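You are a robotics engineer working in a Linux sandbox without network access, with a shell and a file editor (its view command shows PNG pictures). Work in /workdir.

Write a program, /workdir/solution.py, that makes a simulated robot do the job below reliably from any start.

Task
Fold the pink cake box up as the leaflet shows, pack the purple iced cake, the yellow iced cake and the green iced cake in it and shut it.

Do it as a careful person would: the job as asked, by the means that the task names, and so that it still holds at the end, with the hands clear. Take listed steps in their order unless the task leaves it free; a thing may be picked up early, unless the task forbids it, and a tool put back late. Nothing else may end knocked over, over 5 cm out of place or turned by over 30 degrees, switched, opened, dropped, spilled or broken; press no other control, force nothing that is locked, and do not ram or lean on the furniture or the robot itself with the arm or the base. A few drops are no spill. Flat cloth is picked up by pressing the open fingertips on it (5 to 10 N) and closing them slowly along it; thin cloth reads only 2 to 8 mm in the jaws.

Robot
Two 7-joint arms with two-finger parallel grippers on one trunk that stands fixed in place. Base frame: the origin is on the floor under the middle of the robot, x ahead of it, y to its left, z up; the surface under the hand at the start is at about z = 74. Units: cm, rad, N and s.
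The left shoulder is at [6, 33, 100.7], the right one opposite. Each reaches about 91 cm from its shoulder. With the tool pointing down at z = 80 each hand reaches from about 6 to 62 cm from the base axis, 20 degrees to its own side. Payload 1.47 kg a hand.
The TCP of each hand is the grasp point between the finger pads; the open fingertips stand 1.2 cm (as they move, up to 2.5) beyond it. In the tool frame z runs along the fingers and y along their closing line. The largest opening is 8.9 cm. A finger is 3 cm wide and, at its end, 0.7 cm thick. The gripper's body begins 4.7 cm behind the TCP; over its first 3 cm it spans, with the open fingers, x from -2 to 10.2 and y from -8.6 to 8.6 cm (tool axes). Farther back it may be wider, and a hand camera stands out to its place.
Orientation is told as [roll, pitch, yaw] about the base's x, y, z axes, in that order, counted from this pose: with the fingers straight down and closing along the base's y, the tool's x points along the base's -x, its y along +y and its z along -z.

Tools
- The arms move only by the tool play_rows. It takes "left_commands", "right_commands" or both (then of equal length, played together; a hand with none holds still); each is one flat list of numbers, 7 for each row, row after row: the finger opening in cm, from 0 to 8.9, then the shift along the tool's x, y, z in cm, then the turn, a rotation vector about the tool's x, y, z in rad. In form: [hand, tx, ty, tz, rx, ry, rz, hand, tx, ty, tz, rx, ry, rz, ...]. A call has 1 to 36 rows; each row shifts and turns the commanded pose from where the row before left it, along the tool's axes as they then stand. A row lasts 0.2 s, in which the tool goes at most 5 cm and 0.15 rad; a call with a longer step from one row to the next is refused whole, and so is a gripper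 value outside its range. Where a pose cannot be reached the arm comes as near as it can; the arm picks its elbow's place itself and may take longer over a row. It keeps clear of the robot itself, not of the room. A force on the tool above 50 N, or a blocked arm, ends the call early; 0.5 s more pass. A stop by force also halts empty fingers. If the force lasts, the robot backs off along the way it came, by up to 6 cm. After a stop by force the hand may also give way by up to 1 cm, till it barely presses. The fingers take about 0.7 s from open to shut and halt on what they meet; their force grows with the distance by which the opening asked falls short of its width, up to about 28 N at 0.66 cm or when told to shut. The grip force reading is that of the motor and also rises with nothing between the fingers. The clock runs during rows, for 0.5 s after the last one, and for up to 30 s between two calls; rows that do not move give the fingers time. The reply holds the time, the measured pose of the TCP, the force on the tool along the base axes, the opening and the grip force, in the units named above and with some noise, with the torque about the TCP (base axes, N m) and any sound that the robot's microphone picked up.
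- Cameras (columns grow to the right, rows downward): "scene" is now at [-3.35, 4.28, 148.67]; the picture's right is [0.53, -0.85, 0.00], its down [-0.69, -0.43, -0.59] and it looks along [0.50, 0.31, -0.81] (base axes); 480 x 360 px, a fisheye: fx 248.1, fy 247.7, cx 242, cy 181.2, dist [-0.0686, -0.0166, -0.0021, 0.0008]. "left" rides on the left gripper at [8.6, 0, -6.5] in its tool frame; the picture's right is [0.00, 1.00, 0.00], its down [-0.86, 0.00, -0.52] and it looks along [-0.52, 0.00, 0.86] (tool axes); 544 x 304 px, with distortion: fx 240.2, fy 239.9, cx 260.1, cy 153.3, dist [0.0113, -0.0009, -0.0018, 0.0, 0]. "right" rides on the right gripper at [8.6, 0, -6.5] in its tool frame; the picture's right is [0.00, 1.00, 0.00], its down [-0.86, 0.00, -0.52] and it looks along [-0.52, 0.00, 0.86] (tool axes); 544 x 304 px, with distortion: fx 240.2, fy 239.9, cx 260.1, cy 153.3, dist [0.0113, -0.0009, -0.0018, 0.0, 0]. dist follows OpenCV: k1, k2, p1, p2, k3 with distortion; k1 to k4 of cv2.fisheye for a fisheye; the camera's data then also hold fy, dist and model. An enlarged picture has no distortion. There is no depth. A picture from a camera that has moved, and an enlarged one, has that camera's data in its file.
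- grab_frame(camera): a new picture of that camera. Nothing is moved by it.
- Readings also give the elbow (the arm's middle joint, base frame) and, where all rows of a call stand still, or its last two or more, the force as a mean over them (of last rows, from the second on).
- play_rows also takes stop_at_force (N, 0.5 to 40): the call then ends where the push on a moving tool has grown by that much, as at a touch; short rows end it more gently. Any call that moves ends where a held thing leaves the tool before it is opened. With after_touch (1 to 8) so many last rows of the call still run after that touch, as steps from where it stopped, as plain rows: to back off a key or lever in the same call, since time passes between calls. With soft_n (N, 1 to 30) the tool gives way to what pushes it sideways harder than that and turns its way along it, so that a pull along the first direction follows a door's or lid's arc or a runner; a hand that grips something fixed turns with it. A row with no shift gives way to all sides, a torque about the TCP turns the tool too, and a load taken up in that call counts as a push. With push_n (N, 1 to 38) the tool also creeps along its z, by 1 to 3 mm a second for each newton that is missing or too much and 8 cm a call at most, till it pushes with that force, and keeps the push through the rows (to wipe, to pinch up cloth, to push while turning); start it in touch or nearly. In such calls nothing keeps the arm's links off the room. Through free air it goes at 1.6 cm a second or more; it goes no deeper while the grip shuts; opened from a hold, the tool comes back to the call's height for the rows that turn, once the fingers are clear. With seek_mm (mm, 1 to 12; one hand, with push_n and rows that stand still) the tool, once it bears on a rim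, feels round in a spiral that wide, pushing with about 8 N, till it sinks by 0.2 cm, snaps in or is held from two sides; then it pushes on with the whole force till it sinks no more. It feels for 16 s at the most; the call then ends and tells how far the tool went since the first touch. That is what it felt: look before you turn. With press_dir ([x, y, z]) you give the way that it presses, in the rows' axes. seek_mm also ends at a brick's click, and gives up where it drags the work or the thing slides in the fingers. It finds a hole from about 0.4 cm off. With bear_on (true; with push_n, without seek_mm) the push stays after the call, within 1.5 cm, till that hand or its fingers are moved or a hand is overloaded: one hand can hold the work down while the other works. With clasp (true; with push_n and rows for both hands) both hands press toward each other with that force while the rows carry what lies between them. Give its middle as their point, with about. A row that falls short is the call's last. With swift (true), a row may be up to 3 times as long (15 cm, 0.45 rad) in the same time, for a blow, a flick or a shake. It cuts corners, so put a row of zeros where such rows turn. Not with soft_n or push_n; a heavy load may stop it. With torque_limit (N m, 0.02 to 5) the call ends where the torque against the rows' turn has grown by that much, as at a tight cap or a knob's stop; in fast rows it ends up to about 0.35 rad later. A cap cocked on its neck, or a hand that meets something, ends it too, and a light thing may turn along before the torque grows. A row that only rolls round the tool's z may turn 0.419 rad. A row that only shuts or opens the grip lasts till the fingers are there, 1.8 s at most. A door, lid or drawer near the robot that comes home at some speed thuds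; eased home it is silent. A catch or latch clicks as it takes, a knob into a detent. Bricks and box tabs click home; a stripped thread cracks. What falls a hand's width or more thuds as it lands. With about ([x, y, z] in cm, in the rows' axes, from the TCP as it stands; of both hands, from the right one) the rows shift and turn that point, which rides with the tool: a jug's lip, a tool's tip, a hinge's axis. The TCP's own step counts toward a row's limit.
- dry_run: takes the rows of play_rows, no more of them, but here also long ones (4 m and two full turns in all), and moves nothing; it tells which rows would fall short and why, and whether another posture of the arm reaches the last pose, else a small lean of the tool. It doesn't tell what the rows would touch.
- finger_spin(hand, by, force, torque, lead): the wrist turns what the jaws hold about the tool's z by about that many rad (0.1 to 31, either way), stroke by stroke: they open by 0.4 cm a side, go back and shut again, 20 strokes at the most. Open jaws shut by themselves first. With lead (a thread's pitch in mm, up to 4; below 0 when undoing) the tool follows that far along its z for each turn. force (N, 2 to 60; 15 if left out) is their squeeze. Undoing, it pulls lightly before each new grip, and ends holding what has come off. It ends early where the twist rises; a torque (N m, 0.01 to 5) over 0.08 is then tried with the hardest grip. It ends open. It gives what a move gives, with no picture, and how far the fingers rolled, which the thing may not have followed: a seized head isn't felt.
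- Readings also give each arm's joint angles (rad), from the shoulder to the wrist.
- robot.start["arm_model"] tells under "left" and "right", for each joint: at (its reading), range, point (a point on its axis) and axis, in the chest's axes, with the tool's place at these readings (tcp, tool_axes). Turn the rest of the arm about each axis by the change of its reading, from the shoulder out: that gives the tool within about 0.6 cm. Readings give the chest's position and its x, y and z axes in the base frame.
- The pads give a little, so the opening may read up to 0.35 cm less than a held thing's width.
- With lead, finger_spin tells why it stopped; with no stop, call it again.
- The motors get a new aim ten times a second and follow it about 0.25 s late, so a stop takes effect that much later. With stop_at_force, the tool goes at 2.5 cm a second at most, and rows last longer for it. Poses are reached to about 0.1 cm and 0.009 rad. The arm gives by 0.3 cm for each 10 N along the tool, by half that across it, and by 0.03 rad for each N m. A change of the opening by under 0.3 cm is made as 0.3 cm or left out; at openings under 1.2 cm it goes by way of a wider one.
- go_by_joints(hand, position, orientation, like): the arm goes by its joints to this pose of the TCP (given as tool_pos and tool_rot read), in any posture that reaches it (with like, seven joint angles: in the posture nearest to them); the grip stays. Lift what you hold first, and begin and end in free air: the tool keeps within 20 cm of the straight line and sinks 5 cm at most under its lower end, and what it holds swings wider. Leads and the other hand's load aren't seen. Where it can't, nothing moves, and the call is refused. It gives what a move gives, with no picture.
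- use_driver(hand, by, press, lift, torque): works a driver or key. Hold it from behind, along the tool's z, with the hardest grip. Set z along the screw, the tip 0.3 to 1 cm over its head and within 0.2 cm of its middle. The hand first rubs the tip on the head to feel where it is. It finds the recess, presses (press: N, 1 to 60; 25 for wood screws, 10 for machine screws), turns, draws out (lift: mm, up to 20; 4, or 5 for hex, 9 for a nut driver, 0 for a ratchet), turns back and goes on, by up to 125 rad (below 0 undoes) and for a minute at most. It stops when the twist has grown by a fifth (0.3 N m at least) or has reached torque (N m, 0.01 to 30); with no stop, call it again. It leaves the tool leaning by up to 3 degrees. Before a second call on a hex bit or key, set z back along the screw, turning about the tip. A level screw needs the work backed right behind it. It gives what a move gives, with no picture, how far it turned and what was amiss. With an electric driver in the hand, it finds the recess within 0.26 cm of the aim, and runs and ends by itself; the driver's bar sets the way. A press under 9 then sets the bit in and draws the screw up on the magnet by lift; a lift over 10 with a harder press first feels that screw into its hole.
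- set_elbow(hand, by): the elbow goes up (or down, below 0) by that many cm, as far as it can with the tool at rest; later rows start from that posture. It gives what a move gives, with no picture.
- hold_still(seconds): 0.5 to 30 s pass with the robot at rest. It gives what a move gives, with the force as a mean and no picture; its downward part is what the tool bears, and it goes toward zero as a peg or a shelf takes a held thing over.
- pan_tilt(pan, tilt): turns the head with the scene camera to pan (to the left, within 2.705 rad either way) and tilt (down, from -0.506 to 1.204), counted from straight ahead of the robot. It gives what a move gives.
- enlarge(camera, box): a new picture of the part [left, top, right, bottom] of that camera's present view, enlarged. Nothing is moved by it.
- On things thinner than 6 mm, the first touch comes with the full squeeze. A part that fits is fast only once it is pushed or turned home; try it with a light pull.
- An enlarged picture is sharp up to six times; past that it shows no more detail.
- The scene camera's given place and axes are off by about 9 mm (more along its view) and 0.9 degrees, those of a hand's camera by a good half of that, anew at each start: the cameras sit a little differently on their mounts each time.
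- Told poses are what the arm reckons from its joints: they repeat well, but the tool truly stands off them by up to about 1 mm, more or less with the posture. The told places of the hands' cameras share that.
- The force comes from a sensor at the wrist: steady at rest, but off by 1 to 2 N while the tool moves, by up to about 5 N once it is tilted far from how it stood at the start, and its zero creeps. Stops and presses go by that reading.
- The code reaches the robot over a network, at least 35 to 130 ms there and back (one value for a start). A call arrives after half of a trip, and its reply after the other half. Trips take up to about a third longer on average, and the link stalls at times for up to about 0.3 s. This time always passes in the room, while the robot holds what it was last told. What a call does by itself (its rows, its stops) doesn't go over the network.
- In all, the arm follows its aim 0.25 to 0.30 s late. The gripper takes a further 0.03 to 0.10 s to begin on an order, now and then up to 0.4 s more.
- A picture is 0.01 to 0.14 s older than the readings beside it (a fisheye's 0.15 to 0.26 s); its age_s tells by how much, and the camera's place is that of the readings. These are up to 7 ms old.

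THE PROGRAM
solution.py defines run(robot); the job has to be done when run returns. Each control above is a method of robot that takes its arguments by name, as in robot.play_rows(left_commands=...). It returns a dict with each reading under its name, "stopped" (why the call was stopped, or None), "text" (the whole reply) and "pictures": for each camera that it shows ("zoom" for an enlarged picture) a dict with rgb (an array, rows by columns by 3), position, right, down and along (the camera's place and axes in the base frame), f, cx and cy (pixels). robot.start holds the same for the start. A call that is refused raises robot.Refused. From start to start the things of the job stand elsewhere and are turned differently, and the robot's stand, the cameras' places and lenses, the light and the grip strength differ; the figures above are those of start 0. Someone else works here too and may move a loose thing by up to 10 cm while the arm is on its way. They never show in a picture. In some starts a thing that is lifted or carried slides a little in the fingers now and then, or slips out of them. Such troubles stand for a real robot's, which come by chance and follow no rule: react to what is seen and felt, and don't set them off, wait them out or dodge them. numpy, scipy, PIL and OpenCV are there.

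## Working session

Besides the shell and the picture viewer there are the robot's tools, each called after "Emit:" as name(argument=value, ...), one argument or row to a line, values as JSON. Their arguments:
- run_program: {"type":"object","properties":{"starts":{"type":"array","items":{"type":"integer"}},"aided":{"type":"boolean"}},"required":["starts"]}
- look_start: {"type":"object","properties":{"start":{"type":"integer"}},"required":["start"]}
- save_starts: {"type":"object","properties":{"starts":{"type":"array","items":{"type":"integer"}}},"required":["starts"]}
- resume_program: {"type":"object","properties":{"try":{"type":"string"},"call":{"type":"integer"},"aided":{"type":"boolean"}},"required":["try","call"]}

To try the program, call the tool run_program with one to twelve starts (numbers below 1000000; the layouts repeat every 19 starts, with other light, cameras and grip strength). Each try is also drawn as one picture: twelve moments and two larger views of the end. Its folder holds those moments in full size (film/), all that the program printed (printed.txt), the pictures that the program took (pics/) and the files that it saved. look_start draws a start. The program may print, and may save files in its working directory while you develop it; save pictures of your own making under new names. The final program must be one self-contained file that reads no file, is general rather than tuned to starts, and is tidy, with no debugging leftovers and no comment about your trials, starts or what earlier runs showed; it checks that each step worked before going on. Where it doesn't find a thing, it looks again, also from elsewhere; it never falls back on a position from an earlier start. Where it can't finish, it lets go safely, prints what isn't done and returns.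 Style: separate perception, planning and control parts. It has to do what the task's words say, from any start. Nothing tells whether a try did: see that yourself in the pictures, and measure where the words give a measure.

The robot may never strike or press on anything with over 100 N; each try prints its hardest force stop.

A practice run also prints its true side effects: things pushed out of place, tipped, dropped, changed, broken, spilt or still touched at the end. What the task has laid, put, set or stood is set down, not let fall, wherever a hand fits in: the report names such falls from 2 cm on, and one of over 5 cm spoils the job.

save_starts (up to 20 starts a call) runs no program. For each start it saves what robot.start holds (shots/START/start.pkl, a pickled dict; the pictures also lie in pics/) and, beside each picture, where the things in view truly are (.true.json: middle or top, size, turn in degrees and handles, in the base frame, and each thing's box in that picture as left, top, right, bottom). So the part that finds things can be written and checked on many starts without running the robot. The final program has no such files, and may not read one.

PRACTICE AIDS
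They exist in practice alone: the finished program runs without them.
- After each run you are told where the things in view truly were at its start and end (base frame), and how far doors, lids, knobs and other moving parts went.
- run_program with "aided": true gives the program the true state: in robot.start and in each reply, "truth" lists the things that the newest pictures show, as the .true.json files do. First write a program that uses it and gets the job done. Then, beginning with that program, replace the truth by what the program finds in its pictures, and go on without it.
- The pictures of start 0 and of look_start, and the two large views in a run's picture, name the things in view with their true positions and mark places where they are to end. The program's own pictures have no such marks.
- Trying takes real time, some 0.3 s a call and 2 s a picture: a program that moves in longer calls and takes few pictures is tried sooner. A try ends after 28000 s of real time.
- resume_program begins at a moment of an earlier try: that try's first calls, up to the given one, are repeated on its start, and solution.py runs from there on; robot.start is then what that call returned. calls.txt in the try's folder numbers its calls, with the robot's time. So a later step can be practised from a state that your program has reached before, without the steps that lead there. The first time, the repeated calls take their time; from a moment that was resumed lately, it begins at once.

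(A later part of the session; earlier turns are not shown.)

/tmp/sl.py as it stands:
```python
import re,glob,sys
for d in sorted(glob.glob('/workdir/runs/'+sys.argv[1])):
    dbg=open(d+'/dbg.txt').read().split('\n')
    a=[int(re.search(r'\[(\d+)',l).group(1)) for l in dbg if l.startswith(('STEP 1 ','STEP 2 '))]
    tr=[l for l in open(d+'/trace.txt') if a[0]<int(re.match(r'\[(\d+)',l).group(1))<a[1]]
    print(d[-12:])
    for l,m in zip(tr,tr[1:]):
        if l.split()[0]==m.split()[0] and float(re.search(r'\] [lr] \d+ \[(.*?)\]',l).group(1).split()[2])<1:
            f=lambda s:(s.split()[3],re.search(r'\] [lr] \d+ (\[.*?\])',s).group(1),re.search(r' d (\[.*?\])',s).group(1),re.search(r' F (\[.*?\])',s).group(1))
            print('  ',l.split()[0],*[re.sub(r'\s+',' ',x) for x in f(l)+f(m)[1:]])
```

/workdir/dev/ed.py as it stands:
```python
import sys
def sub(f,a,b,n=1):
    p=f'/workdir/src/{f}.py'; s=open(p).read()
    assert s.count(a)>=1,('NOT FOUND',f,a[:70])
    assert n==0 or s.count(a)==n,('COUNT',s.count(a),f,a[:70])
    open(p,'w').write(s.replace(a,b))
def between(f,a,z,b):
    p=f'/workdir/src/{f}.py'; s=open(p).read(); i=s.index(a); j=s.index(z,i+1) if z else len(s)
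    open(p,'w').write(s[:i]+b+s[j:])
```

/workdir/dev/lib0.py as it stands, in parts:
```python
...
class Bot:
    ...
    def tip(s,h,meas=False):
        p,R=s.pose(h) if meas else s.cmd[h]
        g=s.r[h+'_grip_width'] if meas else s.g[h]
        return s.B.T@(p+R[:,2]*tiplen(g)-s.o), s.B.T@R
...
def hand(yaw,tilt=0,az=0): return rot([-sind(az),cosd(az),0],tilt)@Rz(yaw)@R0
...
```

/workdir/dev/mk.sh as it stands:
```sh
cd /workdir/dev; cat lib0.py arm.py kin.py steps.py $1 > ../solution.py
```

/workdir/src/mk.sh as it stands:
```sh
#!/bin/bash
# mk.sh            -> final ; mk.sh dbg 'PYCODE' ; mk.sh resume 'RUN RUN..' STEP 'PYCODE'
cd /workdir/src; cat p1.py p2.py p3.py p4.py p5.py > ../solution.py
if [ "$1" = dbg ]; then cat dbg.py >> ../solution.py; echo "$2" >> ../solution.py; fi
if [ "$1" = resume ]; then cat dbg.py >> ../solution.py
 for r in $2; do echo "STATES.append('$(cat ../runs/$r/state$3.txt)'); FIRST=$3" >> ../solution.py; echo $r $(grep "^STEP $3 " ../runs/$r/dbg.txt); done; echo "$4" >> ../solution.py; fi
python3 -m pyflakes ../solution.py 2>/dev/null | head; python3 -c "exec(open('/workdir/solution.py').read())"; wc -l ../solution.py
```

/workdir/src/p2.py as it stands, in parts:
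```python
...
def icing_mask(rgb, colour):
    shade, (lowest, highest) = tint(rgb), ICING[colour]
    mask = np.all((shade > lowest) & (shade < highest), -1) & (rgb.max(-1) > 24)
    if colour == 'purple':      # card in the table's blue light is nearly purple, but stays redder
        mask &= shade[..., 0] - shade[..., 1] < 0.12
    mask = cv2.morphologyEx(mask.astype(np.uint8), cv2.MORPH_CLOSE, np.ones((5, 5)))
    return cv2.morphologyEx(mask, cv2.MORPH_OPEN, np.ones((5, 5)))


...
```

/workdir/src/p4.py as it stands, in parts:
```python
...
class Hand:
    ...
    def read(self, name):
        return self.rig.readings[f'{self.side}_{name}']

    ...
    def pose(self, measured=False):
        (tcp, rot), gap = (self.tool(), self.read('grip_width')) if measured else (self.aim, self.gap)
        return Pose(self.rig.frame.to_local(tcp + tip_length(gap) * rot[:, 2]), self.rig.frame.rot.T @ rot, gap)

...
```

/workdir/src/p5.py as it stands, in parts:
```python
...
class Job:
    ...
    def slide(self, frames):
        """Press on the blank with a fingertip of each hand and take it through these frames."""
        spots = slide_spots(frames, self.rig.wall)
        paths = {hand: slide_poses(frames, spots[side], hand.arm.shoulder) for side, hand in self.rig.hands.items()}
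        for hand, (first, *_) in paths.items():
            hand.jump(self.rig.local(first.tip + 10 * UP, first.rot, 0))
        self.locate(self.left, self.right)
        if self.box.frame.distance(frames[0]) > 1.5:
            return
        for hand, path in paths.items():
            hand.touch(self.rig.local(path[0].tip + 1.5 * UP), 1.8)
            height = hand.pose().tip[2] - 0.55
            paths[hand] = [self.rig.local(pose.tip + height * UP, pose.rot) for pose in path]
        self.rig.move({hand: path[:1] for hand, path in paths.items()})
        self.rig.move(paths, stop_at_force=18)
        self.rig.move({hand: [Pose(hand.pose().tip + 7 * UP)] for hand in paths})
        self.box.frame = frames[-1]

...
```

Emit:
run_program(
  starts=[10,12,13,14,15,17],
  aided=false,
)

```text
start 10: the program ran to its end; ended at 410 s after 276 calls; force stops 0; side effects: none; picture: runs/061_start10/film.png
truly, at the start (base frame, cm): pink cake box middle [51.0, 17.8, 74.1], turned 81.0 degrees; purple iced cake middle [45.1, 37.3, 75.2], turned 34.0 degrees; pink cake box inside top [50.8, 17.8, 74.3], turned 81.0 degrees; yellow iced cake middle [57.9, 41.5, 75.2], turned -154.0 degrees; green iced cake middle [51.7, -2.2, 75.2], turned -20.0 degrees; pink cake box left side middle [49.3, 7.1, 74.1], turned to 0.0 degrees (shut 90.0, open 0.0); pink cake box left back ear middle [40.7, 8.5, 74.1], turned to 0.0 degrees (shut 90.0, open 0.0); pink cake box left front ear middle [58.3, 5.7, 74.1], turned to -0.0 degrees (shut 90.0, open 0.0); pink cake box right lid wing middle [35.4, 30.2, 74.1], turned to 0.0 degrees (shut 90.0, open 0.0); pink cake box left lid wing middle [32.3, 10.8, 74.1], turned to 0.0 degrees (shut 90.0, open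 0.0); pink cake box back wall middle [42.3, 19.2, 74.1], turned to -0.0 degrees (shut 90.0, open 0.0); pink cake box right back ear middle [44.0, 29.8, 74.1], turned to 0.0 degrees (shut 90.0, open 0.0); pink cake box front wall middle [59.7, 16.4, 74.1], turned to -0.0 degrees (shut 90.0, open 0.0); pink cake box lid flap middle [26.3, 21.7, 74.1], turned to -0.0 degrees (shut 90.0, open 0.0); pink cake box wall top middle [62.2, 16.0, 74.1], turned to -0.0 degrees (shut 90.0, open 0.0); pink cake box lid middle [34.1, 20.5, 74.1], turned to -0.0 degrees (shut 90.0, open 0.0)
truly, at the end (base frame, cm): pink cake box middle [48.0, 2.4, 74.2], turned 2.0 degrees; purple iced cake middle [45.1, 37.3, 75.2], turned 34.0 degrees; pink cake box inside top [48.0, 2.6, 74.3], turned 2.0 degrees; yellow iced cake middle [57.9, 41.5, 75.2], turned -154.0 degrees; green iced cake middle [55.6, -19.2, 75.2], turned -20.0 degrees; pink cake box lid flap middle [47.3, 27.4, 74.1], turned to 0.0 degrees (shut 90.0, open 0.0); pink cake box lid middle [47.5, 19.5, 74.2], turned to -0.0 degrees (shut 90.0, open 0.0); napkin middle [58.0, -34.4, 75.9], its own corners [[56.6, -37.1, 74.0], [47.5, -32.7, 74.1], [56.8, -25.9, 74.6], [70.9, -41.5, 74.1]], 24% lying open; pink cake box inner wall middle [48.5, -11.3, 74.2], turned to 0.1 degrees (shut 90.0, open 0.0); pink cake box left lid wing middle [37.7, 19.5, 74.2], turned to 0.2 degrees (shut 90.0, open 0.0); pink cake box wall top middle [48.4, -8.9, 74.2], turned to -0.1 degrees (shut 90.0, open 0.0); pink cake box right lid wing middle [57.3, 20.1, 74.2], turned to 0.1 degrees (shut 90.0, open 0.0); pink cake box front wall middle [48.3, -6.4, 74.2], turned to -0.0 degrees (shut 90.0, open 0.0); pink cake box left front ear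 middle [37.5, -6.9, 74.2], turned to 0.0 degrees (shut 90.0, open 0.0); pink cake box back wall middle [47.8, 11.2, 74.2], turned to 0.0 degrees (shut 90.0, open 0.0); pink cake box left back ear middle [37.0, 10.8, 74.2], turned to 0.1 degrees (shut 90.0, open 0.0)
truly, parts that move: pink cake box left side turns from 90 (shut) to 0 (open) degrees: 0 at the start, -0.1 to 0.1 on the way, 0.1 at the end; pink cake box left back ear turns from 90 (shut) to 0 (open) degrees: 0 at the start, 0 to 0.1 on the way, 0.1 at the end; pink cake box left front ear turns from 90 (shut) to 0 (open) degrees: -0 at the start, -0 to -0 on the way, 0 at the end; pink cake box right lid wing turns from 90 (shut) to 0 (open) degrees: 0 at the start, 0 to 0.1 on the way, 0.1 at the end; pink cake box left lid wing turns from 90 (shut) to 0 (open) degrees: 0 at the start, 0 to 0.2 on the way, 0.2 at the end; pink cake box back wall turns from 90 (shut) to 0 (open) degrees: -0 at the start, -0 to -0 on the way, 0 at the end; pink cake box right back ear turns from 90 (shut) to 0 (open) degrees: 0 at the start, 0 to 0.1 on the way, 0 at the end; pink cake box front wall turns from 90 (shut) to 0 (open) degrees: -0 at the start, -0 to 0.1 on the way, -0 at the end
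The box is folded, packed and shut.
END [276 410s] real 461

start 12: the program ran to its end; ended at 768 s after 557 calls; force stops 0; side effects: none; picture: runs/061_start12/film.png
truly, at the start (base frame, cm): pink cake box middle [42.9, 19.6, 74.1], turned -128.0 degrees; purple iced cake middle [32.0, 46.2, 75.2], turned 37.0 degrees; pink cake box inside top [43.0, 19.4, 74.3], turned -128.0 degrees; yellow iced cake middle [50.1, 37.5, 75.2], turned -14.0 degrees; green iced cake middle [33.0, -1.6, 75.2], turned 155.0 degrees; pink cake box right back ear middle [43.0, 5.7, 74.1], turned to 0.0 degrees (shut 90.0, open 0.0); pink cake box right lid wing middle [50.4, 1.1, 74.1], turned to 0.0 degrees (shut 90.0, open 0.0); pink cake box inner wall middle [32.1, 28.1, 74.1], turned to 0.0 degrees (shut 90.0, open 0.0); pink cake box back wall middle [49.8, 14.1, 74.1], turned to -0.0 degrees (shut 90.0, open 0.0); pink cake box lid middle [56.3, 8.9, 74.1], turned to -0.0 degrees (shut 90.0, open 0.0); pink cake box right side middle [36.1, 11.1, 74.1], turned to 0.0 degrees (shut 90.0, open 0.0); pink cake box wall top middle [34.0, 26.6, 74.1], turned to -0.0 degrees (shut 90.0, open 0.0); pink cake box front wall middle [35.9, 25.0, 74.1], turned to -0.0 degrees (shut 90.0, open 0.0); pink cake box left front ear middle [42.5, 33.6, 74.1], turned to -0.0 degrees (shut 90.0, open 0.0); pink cake box lid flap middle [62.4, 4.0, 74.1], turned to 0.0 degrees (shut 90.0, open 0.0); pink cake box left lid wing middle [62.6, 16.4, 74.1], turned to 0.0 degrees (shut 90.0, open 0.0)
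truly, at the end (base frame, cm): pink cake box middle [40.9, 7.6, 74.2], turned -4.0 degrees; purple iced cake middle [32.0, 46.2, 75.2], turned 37.0 degrees; pink cake box inside top [40.9, 7.7, 74.3], turned -4.0 degrees; yellow iced cake middle [50.2, 42.1, 75.2], turned -14.0 degrees; green iced cake middle [32.3, -15.0, 75.2], turned 155.0 degrees; pink cake box lid flap middle [42.5, 32.5, 74.1], turned to 0.0 degrees (shut 90.0, open 0.0); napkin middle [48.0, -29.4, 75.9], its own corners [[46.6, -32.1, 74.0], [37.5, -27.7, 74.1], [46.8, -20.9, 74.6], [60.9, -36.5, 74.1]], 24% lying open; pink cake box left lid wing middle [32.2, 25.6, 74.2], turned to 0.1 degrees (shut 90.0, open 0.0); pink cake box lid middle [42.0, 24.7, 74.2], turned to -0.0 degrees (shut 90.0, open 0.0); pink cake box inner wall middle [40.0, -6.2, 74.1], turned to 0.1 degrees (shut 90.0, open 0.0); pink cake box wall top middle [40.2, -3.7, 74.2], turned to -0.1 degrees (shut 90.0, open 0.0); pink cake box front wall middle [40.3, -1.2, 74.2], turned to -0.0 degrees (shut 90.0, open 0.0); pink cake box right lid wing middle [51.8, 24.3, 74.2], turned to 0.1 degrees (shut 90.0, open 0.0); pink cake box left front ear middle [29.5, -0.7, 74.2], turned to 0.1 degrees (shut 90.0, open 0.0); pink cake box back wall middle [41.5, 16.4, 74.2], turned to 0.0 degrees (shut 90.0, open 0.0); pink cake box right front ear middle [51.1, -2.1, 74.2], turned to 0.0 degrees (shut 90.0, open 0.0)
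truly, parts that move: pink cake box right back ear turns from 90 (shut) to 0 (open) degrees: 0 at the start, 0 to 0.5 on the way, 0.4 at the end; pink cake box right lid wing turns from 90 (shut) to 0 (open) degrees: 0 at the start, 0 to 0.1 on the way, 0.1 at the end; pink cake box inner wall turns from 90 (shut) to 0 (open) degrees: 0 at the start, 0 to 0.1 on the way, 0.1 at the end; pink cake box back wall turns from 90 (shut) to 0 (open) degrees: -0 at the start, -0 to -0 on the way, 0 at the end; pink cake box lid turns from 90 (shut) to 0 (open) degrees: -0 at the start, -0 to -0 on the way, -0 at the end; pink cake box right side turns from 90 (shut) to 0 (open) degrees: 0 at the start, -0.1 to 0.1 on the way, 0 at the end; pink cake box wall top turns from 90 (shut) to 0 (open) degrees: -0 at the start, -0.1 to -0 on the way, -0.1 at the end; pink cake box front wall turns from 90 (shut) to 0 (open) degrees: -0 at the start, -0 to 0.1 on the way, -0 at the end
Could not slide the blank into place: the blank does not get there
The box is folded, packed and shut.
END [557 768s] real 776

start 13: the program ran to its end; ended at 496 s after 344 calls; force stops 0; side effects: none; picture: runs/061_start13/film.png
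truly, at the start (base frame, cm): pink cake box middle [41.3, 20.3, 74.1], turned -64.0 degrees; purple iced cake middle [33.2, 47.2, 75.2], turned -1.0 degrees; pink cake box inside top [41.5, 20.4, 74.3], turned -64.0 degrees; yellow iced cake middle [45.7, 44.2, 75.2], turned -77.0 degrees; green iced cake middle [39.3, -2.4, 75.2], turned 12.0 degrees; pink cake box right front ear middle [38.0, 6.6, 74.1], turned to -0.0 degrees (shut 90.0, open 0.0); pink cake box right side middle [46.1, 10.6, 74.1], turned to 0.0 degrees (shut 90.0, open 0.0); pink cake box front wall middle [33.4, 16.4, 74.1], turned to -0.0 degrees (shut 90.0, open 0.0); pink cake box wall top middle [31.2, 15.3, 74.1], turned to -0.0 degrees (shut 90.0, open 0.0); pink cake box left front ear middle [28.4, 25.9, 74.1], turned to -0.0 degrees (shut 90.0, open 0.0); pink cake box inner wall middle [29.0, 14.2, 74.1], turned to 0.0 degrees (shut 90.0, open 0.0); pink cake box left side middle [36.5, 30.0, 74.1], turned to 0.0 degrees (shut 90.0, open 0.0); pink cake box right back ear middle [53.9, 14.5, 74.1], turned to 0.0 degrees (shut 90.0, open 0.0); pink cake box left back ear middle [44.3, 33.8, 74.1], turned to 0.0 degrees (shut 90.0, open 0.0); pink cake box back wall middle [49.2, 24.2, 74.1], turned to -0.0 degrees (shut 90.0, open 0.0); pink cake box left lid wing middle [52.5, 36.8, 74.1], turned to 0.0 degrees (shut 90.0, open 0.0)
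truly, at the end (base frame, cm): pink cake box middle [43.3, 7.5, 74.2], turned -4.0 degrees; purple iced cake middle [33.2, 47.2, 75.2], turned -1.0 degrees; pink cake box inside top [43.3, 7.6, 74.3], turned -4.0 degrees; yellow iced cake middle [45.7, 44.2, 75.2], turned -77.0 degrees; green iced cake middle [34.5, -14.3, 75.2], turned 12.0 degrees; pink cake box lid flap middle [44.9, 32.4, 74.1], turned to 0.0 degrees (shut 90.0, open 0.0); napkin middle [53.1, -29.4, 75.9], its own corners [[51.6, -32.1, 74.0], [42.6, -27.7, 74.1], [51.8, -20.9, 74.6], [65.9, -36.5, 74.1]], 24% lying open; pink cake box left lid wing middle [34.6, 25.5, 74.2], turned to 0.1 degrees (shut 90.0, open 0.0); pink cake box lid middle [44.4, 24.6, 74.2], turned to -0.0 degrees (shut 90.0, open 0.0); pink cake box inner wall middle [42.4, -6.3, 74.1], turned to 0.1 degrees (shut 90.0, open 0.0); pink cake box wall top middle [42.6, -3.8, 74.2], turned to -0.1 degrees (shut 90.0, open 0.0); pink cake box front wall middle [42.7, -1.3, 74.2], turned to -0.0 degrees (shut 90.0, open 0.0); pink cake box right lid wing middle [54.2, 24.2, 74.2], turned to 0.2 degrees (shut 90.0, open 0.0); pink cake box left front ear middle [31.9, -0.9, 74.2], turned to 0.1 degrees (shut 90.0, open 0.0); pink cake box back wall middle [43.8, 16.3, 74.2], turned to 0.0 degrees (shut 90.0, open 0.0); pink cake box right front ear middle [53.5, -2.2, 74.2], turned to 0.0 degrees (shut 90.0, open 0.0)
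truly, parts that move: pink cake box right front ear turns from 90 (shut) to 0 (open) degrees: -0 at the start, -0 to -0 on the way, 0 at the end; pink cake box right side turns from 90 (shut) to 0 (open) degrees: 0 at the start, 0 to 0.1 on the way, 0.1 at the end; pink cake box front wall turns from 90 (shut) to 0 (open) degrees: -0 at the start, -0 to -0 on the way, -0 at the end; pink cake box wall top turns from 90 (shut) to 0 (open) degrees: -0 at the start, -0.2 to -0 on the way, -0.1 at the end; pink cake box left front ear turns from 90 (shut) to 0 (open) degrees: -0 at the start, -0 to 0.1 on the way, 0.1 at the end; pink cake box inner wall turns from 90 (shut) to 0 (open) degrees: 0 at the start, 0 to 0.2 on the way, 0.1 at the end; pink cake box left side turns from 90 (shut) to 0 (open) degrees: 0 at the start, 0 to 0 on the way, 0 at the end; pink cake box right back ear turns from 90 (shut) to 0 (open) degrees: 0 at the start, 0 to 0.1 on the way, 0.1 at the end
The box is folded, packed and shut.
END [344 496s] real 545

start 14: the program ran to its end; ended at 535 s after 368 calls; force stops 0; side effects: none; picture: runs/061_start14/film.png
truly, at the start (base frame, cm): pink cake box middle [37.5, 25.9, 74.1], turned -86.0 degrees; purple iced cake middle [40.3, 52.4, 75.2], turned 107.0 degrees; pink cake box inside top [37.7, 26.0, 74.3], turned -86.0 degrees; yellow iced cake middle [51.7, 46.0, 75.2], turned 41.0 degrees; green iced cake middle [36.5, 5.6, 75.2], turned 130.0 degrees; pink cake box right back ear middle [47.1, 15.9, 74.1], turned to 0.0 degrees (shut 90.0, open 0.0); pink cake box right side middle [38.4, 15.2, 74.1], turned to 0.0 degrees (shut 90.0, open 0.0); pink cake box right lid wing middle [55.6, 17.5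, 74.1], turned to 0.0 degrees (shut 90.0, open 0.0); pink cake box right front ear middle [29.4, 14.5, 74.1], turned to -0.0 degrees (shut 90.0, open 0.0); pink cake box back wall middle [46.3, 26.6, 74.1], turned to -0.0 degrees (shut 90.0, open 0.0); napkin middle [53.0, -24.4, 75.9], its own corners [[51.6, -27.1, 74.0], [42.5, -22.7, 74.1], [51.8, -15.9, 74.6], [65.9, -31.5, 74.1]], 24% lying open; pink cake box lid middle [54.6, 27.3, 74.1], turned to -0.0 degrees (shut 90.0, open 0.0); pink cake box left side middle [36.7, 36.7, 74.1], turned to 0.0 degrees (shut 90.0, open 0.0); pink cake box front wall middle [28.7, 25.3, 74.1], turned to -0.0 degrees (shut 90.0, open 0.0); pink cake box left back ear middle [45.4, 37.4, 74.1], turned to 0.0 degrees (shut 90.0, open 0.0); pink cake box left front ear middle [27.7, 36.0, 74.1], turned to -0.0 degrees (shut 90.0, open 0.0)
truly, at the end (base frame, cm): pink cake box middle [46.7, 12.1, 74.2], turned -3.0 degrees; purple iced cake middle [40.3, 52.4, 75.2], turned 107.0 degrees; pink cake box inside top [46.7, 12.3, 74.3], turned -3.0 degrees; yellow iced cake middle [51.7, 46.0, 75.2], turned 41.0 degrees; green iced cake middle [36.2, -10.6, 75.2], turned 130.0 degrees; pink cake box lid flap middle [48.1, 37.1, 74.1], turned to 0.0 degrees (shut 90.0, open 0.0); napkin middle [53.0, -24.4, 75.9], its own corners [[51.6, -27.1, 74.0], [42.5, -22.7, 74.1], [51.8, -15.9, 74.6], [65.9, -31.5, 74.1]], 24% lying open; pink cake box lid middle [47.6, 29.2, 74.2], turned to -0.0 degrees (shut 90.0, open 0.0); pink cake box inner wall middle [46.0, -1.6, 74.1], turned to 0.1 degrees (shut 90.0, open 0.0); pink cake box left lid wing middle [37.9, 30.0, 74.2], turned to 0.1 degrees (shut 90.0, open 0.0); pink cake box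 wall top middle [46.1, 0.8, 74.2], turned to -0.1 degrees (shut 90.0, open 0.0); pink cake box front wall middle [46.3, 3.3, 74.2], turned to -0.0 degrees (shut 90.0, open 0.0); pink cake box right lid wing middle [57.4, 29.0, 74.2], turned to 0.2 degrees (shut 90.0, open 0.0); pink cake box left front ear middle [35.5, 3.7, 74.2], turned to 0.1 degrees (shut 90.0, open 0.0); pink cake box back wall middle [47.2, 21.0, 74.2], turned to 0.0 degrees (shut 90.0, open 0.0); pink cake box right front ear middle [57.0, 2.5, 74.2], turned to 0.1 degrees (shut 90.0, open 0.0)
truly, parts that move: pink cake box right back ear turns from 90 (shut) to 0 (open) degrees: 0 at the start, 0 to 0.2 on the way, 0.1 at the end; pink cake box right side turns from 90 (shut) to 0 (open) degrees: 0 at the start, -0.3 to 0.1 on the way, 0.1 at the end; pink cake box right lid wing turns from 90 (shut) to 0 (open) degrees: 0 at the start, 0 to 0.2 on the way, 0.2 at the end; pink cake box right front ear turns from 90 (shut) to 0 (open) degrees: -0 at the start, -0.1 to 0.1 on the way, 0.1 at the end; pink cake box back wall turns from 90 (shut) to 0 (open) degrees: -0 at the start, -0 to 0.1 on the way, 0 at the end; pink cake box lid turns from 90 (shut) to 0 (open) degrees: -0 at the start, -0 to -0 on the way, -0 at the end; pink cake box left side turns from 90 (shut) to 0 (open) degrees: 0 at the start, 0 to 0.1 on the way, 0.1 at the end; pink cake box front wall turns from 90 (shut) to 0 (open) degrees: -0 at the start, -0 to -0 on the way, -0 at the end
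The box is folded, packed and shut.
END [368 535s] real 578

start 15: the program ran to its end; ended at 642 s after 416 calls; force stops 0; side effects: none; picture: runs/061_start15/film.png
truly, at the start (base frame, cm): pink cake box middle [55.6, 18.4, 74.1], turned -79.0 degrees; purple iced cake middle [52.5, 40.1, 75.2], turned -140.0 degrees; pink cake box inside top [55.8, 18.5, 74.3], turned -79.0 degrees; yellow iced cake middle [43.6, 43.1, 75.2], turned 116.0 degrees; green iced cake middle [69.0, -6.3, 75.2], turned -78.0 degrees; pink cake box left front ear middle [44.6, 27.2, 74.1], turned to -0.0 degrees (shut 90.0, open 0.0); pink cake box right front ear middle [48.9, 6.1, 74.1], turned to -0.0 degrees (shut 90.0, open 0.0); pink cake box inner wall middle [42.1, 15.7, 74.1], turned to 0.0 degrees (shut 90.0, open 0.0); pink cake box wall top middle [44.5, 16.2, 74.1], turned to -0.0 degrees (shut 90.0, open 0.0); pink cake box right side middle [57.7, 7.8, 74.1], turned to 0.0 degrees (shut 90.0, open 0.0); pink cake box left side middle [53.5, 29.0, 74.1], turned to 0.0 degrees (shut 90.0, open 0.0); pink cake box front wall middle [46.9, 16.7, 74.1], turned to -0.0 degrees (shut 90.0, open 0.0); pink cake box right back ear middle [66.3, 9.6, 74.1], turned to 0.0 degrees (shut 90.0, open 0.0); pink cake box left back ear middle [62.1, 30.7, 74.1], turned to 0.0 degrees (shut 90.0, open 0.0); pink cake box back wall middle [64.3, 20.2, 74.1], turned to -0.0 degrees (shut 90.0, open 0.0); pink cake box right lid wing middle [74.6, 12.2, 74.1], turned to 0.0 degrees (shut 90.0, open 0.0)
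truly, at the end (base frame, cm): pink cake box middle [49.9, 2.5, 74.2], turned -1.0 degrees; purple iced cake middle [52.5, 40.1, 75.2], turned -140.0 degrees; pink cake box inside top [50.0, 2.7, 74.3], turned -1.0 degrees; yellow iced cake middle [43.6, 43.1, 75.2], turned 116.0 degrees; green iced cake middle [69.1, -19.4, 75.2], turned -78.0 degrees; pink cake box lid flap middle [50.2, 27.5, 74.2], turned to -0.0 degrees (shut 90.0, open 0.0); pink cake box lid middle [50.1, 19.6, 74.2], turned to 0.0 degrees (shut 90.0, open 0.0); pink cake box left lid wing middle [40.3, 20.0, 74.2], turned to 0.1 degrees (shut 90.0, open 0.0); pink cake box inner wall middle [49.8, -11.2, 74.2], turned to 0.1 degrees (shut 90.0, open 0.0); pink cake box wall top middle [49.8, -8.8, 74.2], turned to -0.1 degrees (shut 90.0, open 0.0); napkin middle [63.0, -34.4, 75.9], its own corners [[61.6, -37.1, 74.0], [52.5, -32.7, 74.1], [61.8, -25.9, 74.6], [75.9, -41.5, 74.1]], 24% lying open; pink cake box front wall middle [49.9, -6.3, 74.2], turned to -0.0 degrees (shut 90.0, open 0.0); pink cake box right lid wing middle [59.9, 19.8, 74.2], turned to 0.1 degrees (shut 90.0, open 0.0); pink cake box left front ear middle [39.1, -6.4, 74.2], turned to 0.1 degrees (shut 90.0, open 0.0); pink cake box back wall middle [50.0, 11.3, 74.1], turned to 0.0 degrees (shut 90.0, open 0.0); pink cake box left back ear middle [39.2, 11.4, 74.2], turned to 0.0 degrees (shut 90.0, open 0.0)
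truly, parts that move: pink cake box left front ear turns from 90 (shut) to 0 (open) degrees: -0 at the start, -0 to 0.1 on the way, 0.1 at the end; pink cake box right front ear turns from 90 (shut) to 0 (open) degrees: -0 at the start, -0.1 to 0.1 on the way, 0 at the end; pink cake box inner wall turns from 90 (shut) to 0 (open) degrees: 0 at the start, 0 to 0.1 on the way, 0.1 at the end; pink cake box wall top turns from 90 (shut) to 0 (open) degrees: -0 at the start, -0.1 to -0 on the way, -0.1 at the end; pink cake box right side turns from 90 (shut) to 0 (open) degrees: 0 at the start, -0.1 to 0 on the way, 0 at the end; pink cake box left side turns from 90 (shut) to 0 (open) degrees: 0 at the start, 0 to 0 on the way, 0 at the end; pink cake box front wall turns from 90 (shut) to 0 (open) degrees: -0 at the start, -0 to -0 on the way, -0 at the end; pink cake box right back ear turns from 90 (shut) to 0 (open) degrees: 0 at the start, 0 to 0.1 on the way, 0.1 at the end
The box is folded, packed and shut.
END [416 642s] real 663

start 17: the program ran to its end; ended at 703 s after 520 calls; force stops 0; side effects: none; picture: runs/061_start17/film.png
truly, at the start (base frame, cm): pink cake box middle [44.8, 14.5, 74.1], turned -73.0 degrees; purple iced cake middle [43.5, 38.5, 75.2], turned -122.0 degrees; pink cake box inside top [45.0, 14.5, 74.3], turned -73.0 degrees; yellow iced cake middle [35.3, 37.5, 75.2], turned -172.0 degrees; green iced cake middle [54.4, -7.2, 75.2], turned -18.0 degrees; pink cake box right front ear middle [39.4, 1.5, 74.1], turned to -0.0 degrees (shut 90.0, open 0.0); pink cake box front wall middle [36.4, 11.9, 74.1], turned to -0.0 degrees (shut 90.0, open 0.0); pink cake box right side middle [48.0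, 4.1, 74.1], turned to 0.0 degrees (shut 90.0, open 0.0); pink cake box wall top middle [34.0, 11.2, 74.1], turned to -0.0 degrees (shut 90.0, open 0.0); pink cake box inner wall middle [31.7, 10.4, 74.1], turned to 0.0 degrees (shut 90.0, open 0.0); pink cake box right back ear middle [56.4, 6.8, 74.1], turned to 0.0 degrees (shut 90.0, open 0.0); pink cake box left side middle [41.7, 24.8, 74.1], turned to 0.0 degrees (shut 90.0, open 0.0); pink cake box left front ear middle [33.0, 22.1, 74.1], turned to -0.0 degrees (shut 90.0, open 0.0); pink cake box back wall middle [53.3, 17.1, 74.1], turned to -0.0 degrees (shut 90.0, open 0.0); pink cake box left back ear middle [50.0, 27.4, 74.1], turned to 0.0 degrees (shut 90.0, open 0.0); pink cake box right lid wing middle [64.3, 10.2, 74.1], turned to 0.0 degrees (shut 90.0, open 0.0)
truly, at the end (base frame, cm): pink cake box middle [46.0, 2.6, 74.2], turned -3.0 degrees; purple iced cake middle [43.5, 38.5, 75.2], turned -122.0 degrees; pink cake box inside top [46.0, 2.7, 74.3], turned -3.0 degrees; yellow iced cake middle [35.3, 37.5, 75.2], turned -172.0 degrees; green iced cake middle [55.2, -19.7, 75.2], turned -20.0 degrees; pink cake box lid flap middle [47.2, 27.5, 74.1], turned to -0.0 degrees (shut 90.0, open 0.0); napkin middle [53.0, -34.4, 75.9], its own corners [[51.6, -37.1, 74.0], [42.5, -32.7, 74.1], [51.8, -25.9, 74.6], [65.9, -41.5, 74.1]], 24% lying open; pink cake box lid middle [46.8, 19.7, 74.2], turned to -0.0 degrees (shut 90.0, open 0.0); pink cake box left lid wing middle [37.1, 20.4, 74.2], turned to 0.1 degrees (shut 90.0, open 0.0); pink cake box inner wall middle [45.3, -11.2, 74.1], turned to 0.1 degrees (shut 90.0, open 0.0); pink cake box wall top middle [45.5, -8.7, 74.2], turned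 to -0.1 degrees (shut 90.0, open 0.0); pink cake box front wall middle [45.6, -6.3, 74.2], turned to 0.0 degrees (shut 90.0, open 0.0); pink cake box right lid wing middle [56.6, 19.5, 74.2], turned to 0.1 degrees (shut 90.0, open 0.0); pink cake box left front ear middle [34.8, -5.9, 74.2], turned to 0.1 degrees (shut 90.0, open 0.0); pink cake box back wall middle [46.4, 11.4, 74.2], turned to 0.0 degrees (shut 90.0, open 0.0); pink cake box right front ear middle [56.3, -7.0, 74.2], turned to 0.0 degrees (shut 90.0, open 0.0)
truly, parts that move: pink cake box right front ear turns from 90 (shut) to 0 (open) degrees: -0 at the start, -0 to -0 on the way, 0 at the end; pink cake box front wall turns from 90 (shut) to 0 (open) degrees: -0 at the start, -0 to -0 on the way, 0 at the end; pink cake box right side turns from 90 (shut) to 0 (open) degrees: 0 at the start, 0 to 0 on the way, 0 at the end; pink cake box wall top turns from 90 (shut) to 0 (open) degrees: -0 at the start, -0.1 to -0 on the way, -0.1 at the end; pink cake box inner wall turns from 90 (shut) to 0 (open) degrees: 0 at the start, 0 to 0.1 on the way, 0.1 at the end; pink cake box right back ear turns from 90 (shut) to 0 (open) degrees: 0 at the start, 0 to 0.1 on the way, 0.1 at the end; pink cake box left side turns from 90 (shut) to 0 (open) degrees: 0 at the start, 0 to 0 on the way, 0 at the end; pink cake box left front ear turns from 90 (shut) to 0 (open) degrees: -0 at the start, -0 to 0.1 on the way, 0.1 at the end
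Could not slide the blank into place: the blank does not get there
The box is folded, packed and shut.
END [520 703s] real 714
```

```bash
cd /workdir && grep -h "fit\|Could" runs/061_start17/dbg.txt | awk '{print $2,$3,$5,$7,$8,$9,$10,$11}' | uniq -f2 | head -40 | paste - - ; python3 /tmp/sl.py '061_start1[37]'; grep -v "^\[[0-9]* [0-9]*s\] [lr] .*\] d .* g 8" runs/061_start17/trace.txt | sed -n 24,50p | cut -c1-130
```

```text
[3 2s] 1.00/211 [45.35 15.02 74. ] -72.5	[24 42s] 0.97/1111 [44.95 14.52 73.91] -72.8 
[35 61s] 0.95/1913 [44.93 14.53 73.91] -72.9 	[45 80s] 0.99/414 [44.88 14.47 73.91] -73.0 
[84 115s] 0.99/413 [44.87 14.47 73.91] -73.0 	[94 125s] 0.93/356 [44.87 14.46 73.91] -73.0 
[108 150s] 0.14/56 [42.94 6.07 73.91] -45.8 	[108 150s] 0.17/67 [43.07 6.85 73.91] -42.5 
[108 150s] 0.16/64 [43.57 7.45 73.91] -42.6 	[110 150s] 0.99/403 [43.53 9.23 73.91] -57.8 
[118 159s] 0.96/395 [43.53 9.24 73.91] -57.8 	[132 185s] 0.96/402 [43.12 4.38 73.91] -37.7 
[140 191s] 0.93/396 [43.13 4.41 73.91] -37.5 	[154 214s] 0.08/29 [46.08 2.49 73.91] -4.2 
[154 214s] 0.08/30 [46.12 2.63 73.91] -5.1 	[154 214s] 0.09/34 [46.11 2.81 73.91] -4.2 
[156 214s] 0.96/400 [43.43 4.2 73.91] -35.4 	[164 223s] 0.90/381 [43.41 4.21 73.91] -35.3 
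[178 246s] 0.09/34 [46.07 2.5 73.91] -2.2 	[178 246s] 0.08/31 [46.06 2.64 73.91] -2.4 
[180 246s] 0.95/394 [43.6 4.07 73.91] -33.9 	[188 254s] 0.90/380 [43.6 4.08 73.91] -33.9 
[202 277s] 0.08/29 [46.25 2.81 73.91] 0.7 	[202 277s] 0.07/28 [46.31 2.84 73.91] 0.7 
[204 277s] 0.95/393 [43.87 3.93 73.91] -31.8 	[212 285s] 0.90/381 [43.85 3.94 73.91] -31.7 
[226 308s] 0.07/26 [46.22 2.6 73.91] -0.3 	[226 308s] 0.08/32 [46.65 2.73 73.91] 1.2 
[226 308s] 0.09/34 [46.7 2.76 73.91] 1.5 	[228 308s] 0.95/393 [44.03 3.78 73.91] -30.2 
[236 316s] 0.90/379 [44.03 3.81 73.91] -30.1 	[250 340s] 0.08/30 [45.9 2.34 73.91] 0.4 
[252 340s] 0.95/389 [44.23 3.6 73.91] -27.7 	[252 340s] 0.95/390 [44.23 3.6 73.91] -27.7 
[260 348s] 0.89/378 [44.24 3.63 73.91] -27.7 	[274 371s] 0.10/39 [45.56 2.11 73.91] -3.0 
[274 371s] 0.12/49 [44.87 2.1 73.91] -6.7 	[274 371s] 0.13/52 [44.85 2.15 73.91] -7.8 
[276 371s] 0.96/389 [44.41 3.56 73.91] -26.3 	[276 371s] 0.96/390 [44.41 3.56 73.91] -26.3 
[100 144s] r 12 [18.23 -8.76  0.36] d [-5.13 -0.55  0.55] g 0.0 21.8 F [ 0.1  -0.35  1.  ] |  | [ 0.58  0.3   0.07  2.32 -0.03  0.
[101 145s] l 2 [-7.62  2.21  7.33] d [-0.11 -0.01 -0.01] g 0.0 22.7 F [-0.35 -0.1   0.1 ] |  | [ 0.27 -0.02 -0.01  2.48 -0.    0.6
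[101 145s] r 2 [18.14 -8.73  7.34] d [-0.09  0.02 -0.02] g 0.0 21.8 F [-0.29  0.4  -0.2 ] |  | [ 0.57  0.13  0.08  2.29 -0.01  0.7
[119 164s] l 20 [-10.94   8.69   1.55] d [-0.05 -0.01  0.05] g 0.0 23.0 F [-0.36 -0.01  0.  ] |  | [ 0.23  0.14  0.02  2.5  -0.01 
[120 166s] l 10 [-10.91   8.72   0.35] d [-0.02  0.02  0.65] g 0.0 21.8 F [-0.18  0.47  0.1 ] |  | [ 0.23  0.18  0.02  2.5  -0.01 
[121 171s] r 20 [10.88 -8.99  1.49] d [-0.02  0.03 -0.01] g 0.0 21.6 F [-0.01  0.36  0.1 ] |  | [ 0.54  0.28  0.12  2.3  -0.06  0.
[122 173s] r 10 [10.88 -8.94  0.36] d [-0.02  0.07  0.66] g 0.0 22.4 F [0.18 0.48 0.7 ] |  | [ 0.55  0.31  0.12  2.3  -0.07  0.53 
[123 174s] l 1 [-10.9    8.73   0.32] d [-0.02  0.02  0.52] g 0.0 21.8 F [-3.75 -2.95 11.1 ] |  | [ 0.23  0.18  0.02  2.5  -0.01  
[123 174s] r 1 [10.88 -8.94  0.34] d [-0.03  0.07  0.53] g 0.0 22.3 F [-0.18 -1.78 10.  ] |  | [ 0.55  0.31  0.12  2.3  -0.07  0.5
[124 179s] l 11 [-8.87  0.89  0.35] d [-0.19  1.81  0.55] g 0.0 22.8 F [-0.03  0.14  0.1 ] |  | [ 0.39  0.1   0.04  2.62 -0.    0.
[124 179s] r 11 [17.55 -7.61  0.37] d [-1.26 -0.75  0.56] g 0.0 21.1 F [-0.23  0.38  0.6 ] |  | [ 0.36  0.34  0.15  2.27 -0.09  0.
[125 180s] l 2 [-8.9   0.91  7.33] d [-0.03  0.02 -0.02] g 0.0 22.5 F [-0.42  0.27  0.  ] |  | [ 0.39 -0.11  0.05  2.58  0.01  0.6
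[125 180s] r 2 [17.62 -7.71  7.35] d [ 0.07 -0.1  -0.02] g 0.0 21.6 F [ 0.08  0.31 -0.1 ] |  | [ 0.34  0.17  0.18  2.24 -0.04  0.7
[141 196s] l 20 [ 0.05 24.97  1.53] d [-0.01 -0.01  0.03] g 0.0 22.7 F [-0.06  0.08  0.1 ] |  | [ 0.16  0.47  0.01  1.99 -0.    0.
[142 198s] l 10 [ 0.09 24.99  0.32] d [0.02 0.02 0.62] g 0.0 21.8 F [-0.24  0.32  0.5 ] |  | [ 0.16  0.5   0.01  1.99 -0.    0.65 
[143 203s] r 20 [ -0.05 -13.78   1.58] d [-0.03 -0.05  0.08] g 0.0 21.9 F [-0.02  0.36  0.1 ] |  | [ 0.69  0.12  0.06  2.54 -0.01 
[144 205s] r 10 [ -0.07 -13.77   0.36] d [-0.05 -0.05  0.66] g 0.0 22.0 F [0.2 0.4 0.6] |  | [ 0.69  0.15  0.06  2.54 -0.01  0.45 
[145 206s] l 1 [ 0.16 25.04  0.27] d [0.1  0.07 0.5 ] g 0.0 22.5 F [-3.29 -1.14  8.9 ] |  | [ 0.16  0.5   0.01  1.99 -0.    0.65 -
[145 206s] r 1 [ -0.06 -13.74   0.33] d [-0.04 -0.01  0.52] g 0.0 21.8 F [-1.44 -5.02 12.4 ] |  | [ 0.69  0.15  0.06  2.53 -0.02  
[146 208s] l 16 [-0.62 24.85  0.32] d [11.64  5.27  0.55] g 0.0 21.5 F [-0.06 -0.42  0.7 ] |  | [ 0.16  0.47 -0.    2.04  0.01  0.
[146 208s] r 16 [  0.79 -13.64   0.35] d [-11.49  -3.24   0.54] g 0.0 21.9 F [-0.16  0.38  0.6 ] |  | [ 0.66  0.15  0.06  2.54 -0.
[147 209s] l 2 [-0.73 24.88  7.23] d [-0.11  0.03 -0.09] g 0.0 22.9 F [-0.14  0.02 -0.1 ] |  | [ 0.16  0.33  0.    2.01  0.    0.7
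[147 209s] r 2 [  0.8  -13.69   7.31] d [ 0.01 -0.05 -0.04] g 0.0 21.6 F [-0.09  0.44 -0.2 ] |  | [ 0.65 -0.04  0.07  2.51  0.01  
[165 228s] l 20 [ 0.05 25.02  1.54] d [-0.01  0.01  0.04] g 0.0 23.4 F [-0.28  0.05 -0.1 ] |  | [ 0.15  0.46  0.01  2.01 -0.01  0.
[166 230s] l 10 [ 0.09 25.03  0.3 ] d [0.03 0.03 0.6 ] g 0.0 21.6 F [-0.21  0.47  0.5 ] |  | [ 0.15  0.48  0.01  2.01 -0.01  0.64 
[167 235s] r 20 [ -0.06 -13.69   1.51] d [-0.06  0.01  0.01] g 0.0 21.1 F [0.07 0.42 0.  ] |  | [ 0.67  0.12  0.06  2.53 -0.01  0.
[168 237s] r 10 [ -0.07 -13.65   0.35] d [-0.07  0.05  0.65] g 0.0 21.9 F [0.07 0.42 0.4 ] |  | [ 0.67  0.16  0.05  2.53 -0.01  0.Traceback (most recent call last):
  File "/tmp/sl.py", line 5, in <module>
    tr=[l for l in open(d+'/trace.txt') if a[0]<int(re.match(r'\[(\d+)',l).group(1))<a[1]]
                                                                                     ~^^^
IndexError: list index out of range
```

```bash
cd /workdir && cat > /tmp/e4.py <<'EOF'
exec(open('/workdir/dev/ed.py').read())
sub('p5',"height = hand.pose().tip[2] - 0.55\n","height = hand.pose().tip[2] - 0.3\n")
sub('p5',"stop_at_force=18","stop_at_force=34")
sub('p2',"shade[..., 1] < 0.12","shade[..., 1] < 0.16")
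EOF
python3 /tmp/e4.py; src/mk.sh dbg 'TRIES=4; VERBOSE=False'
```

```text
1760 ../solution.py
```

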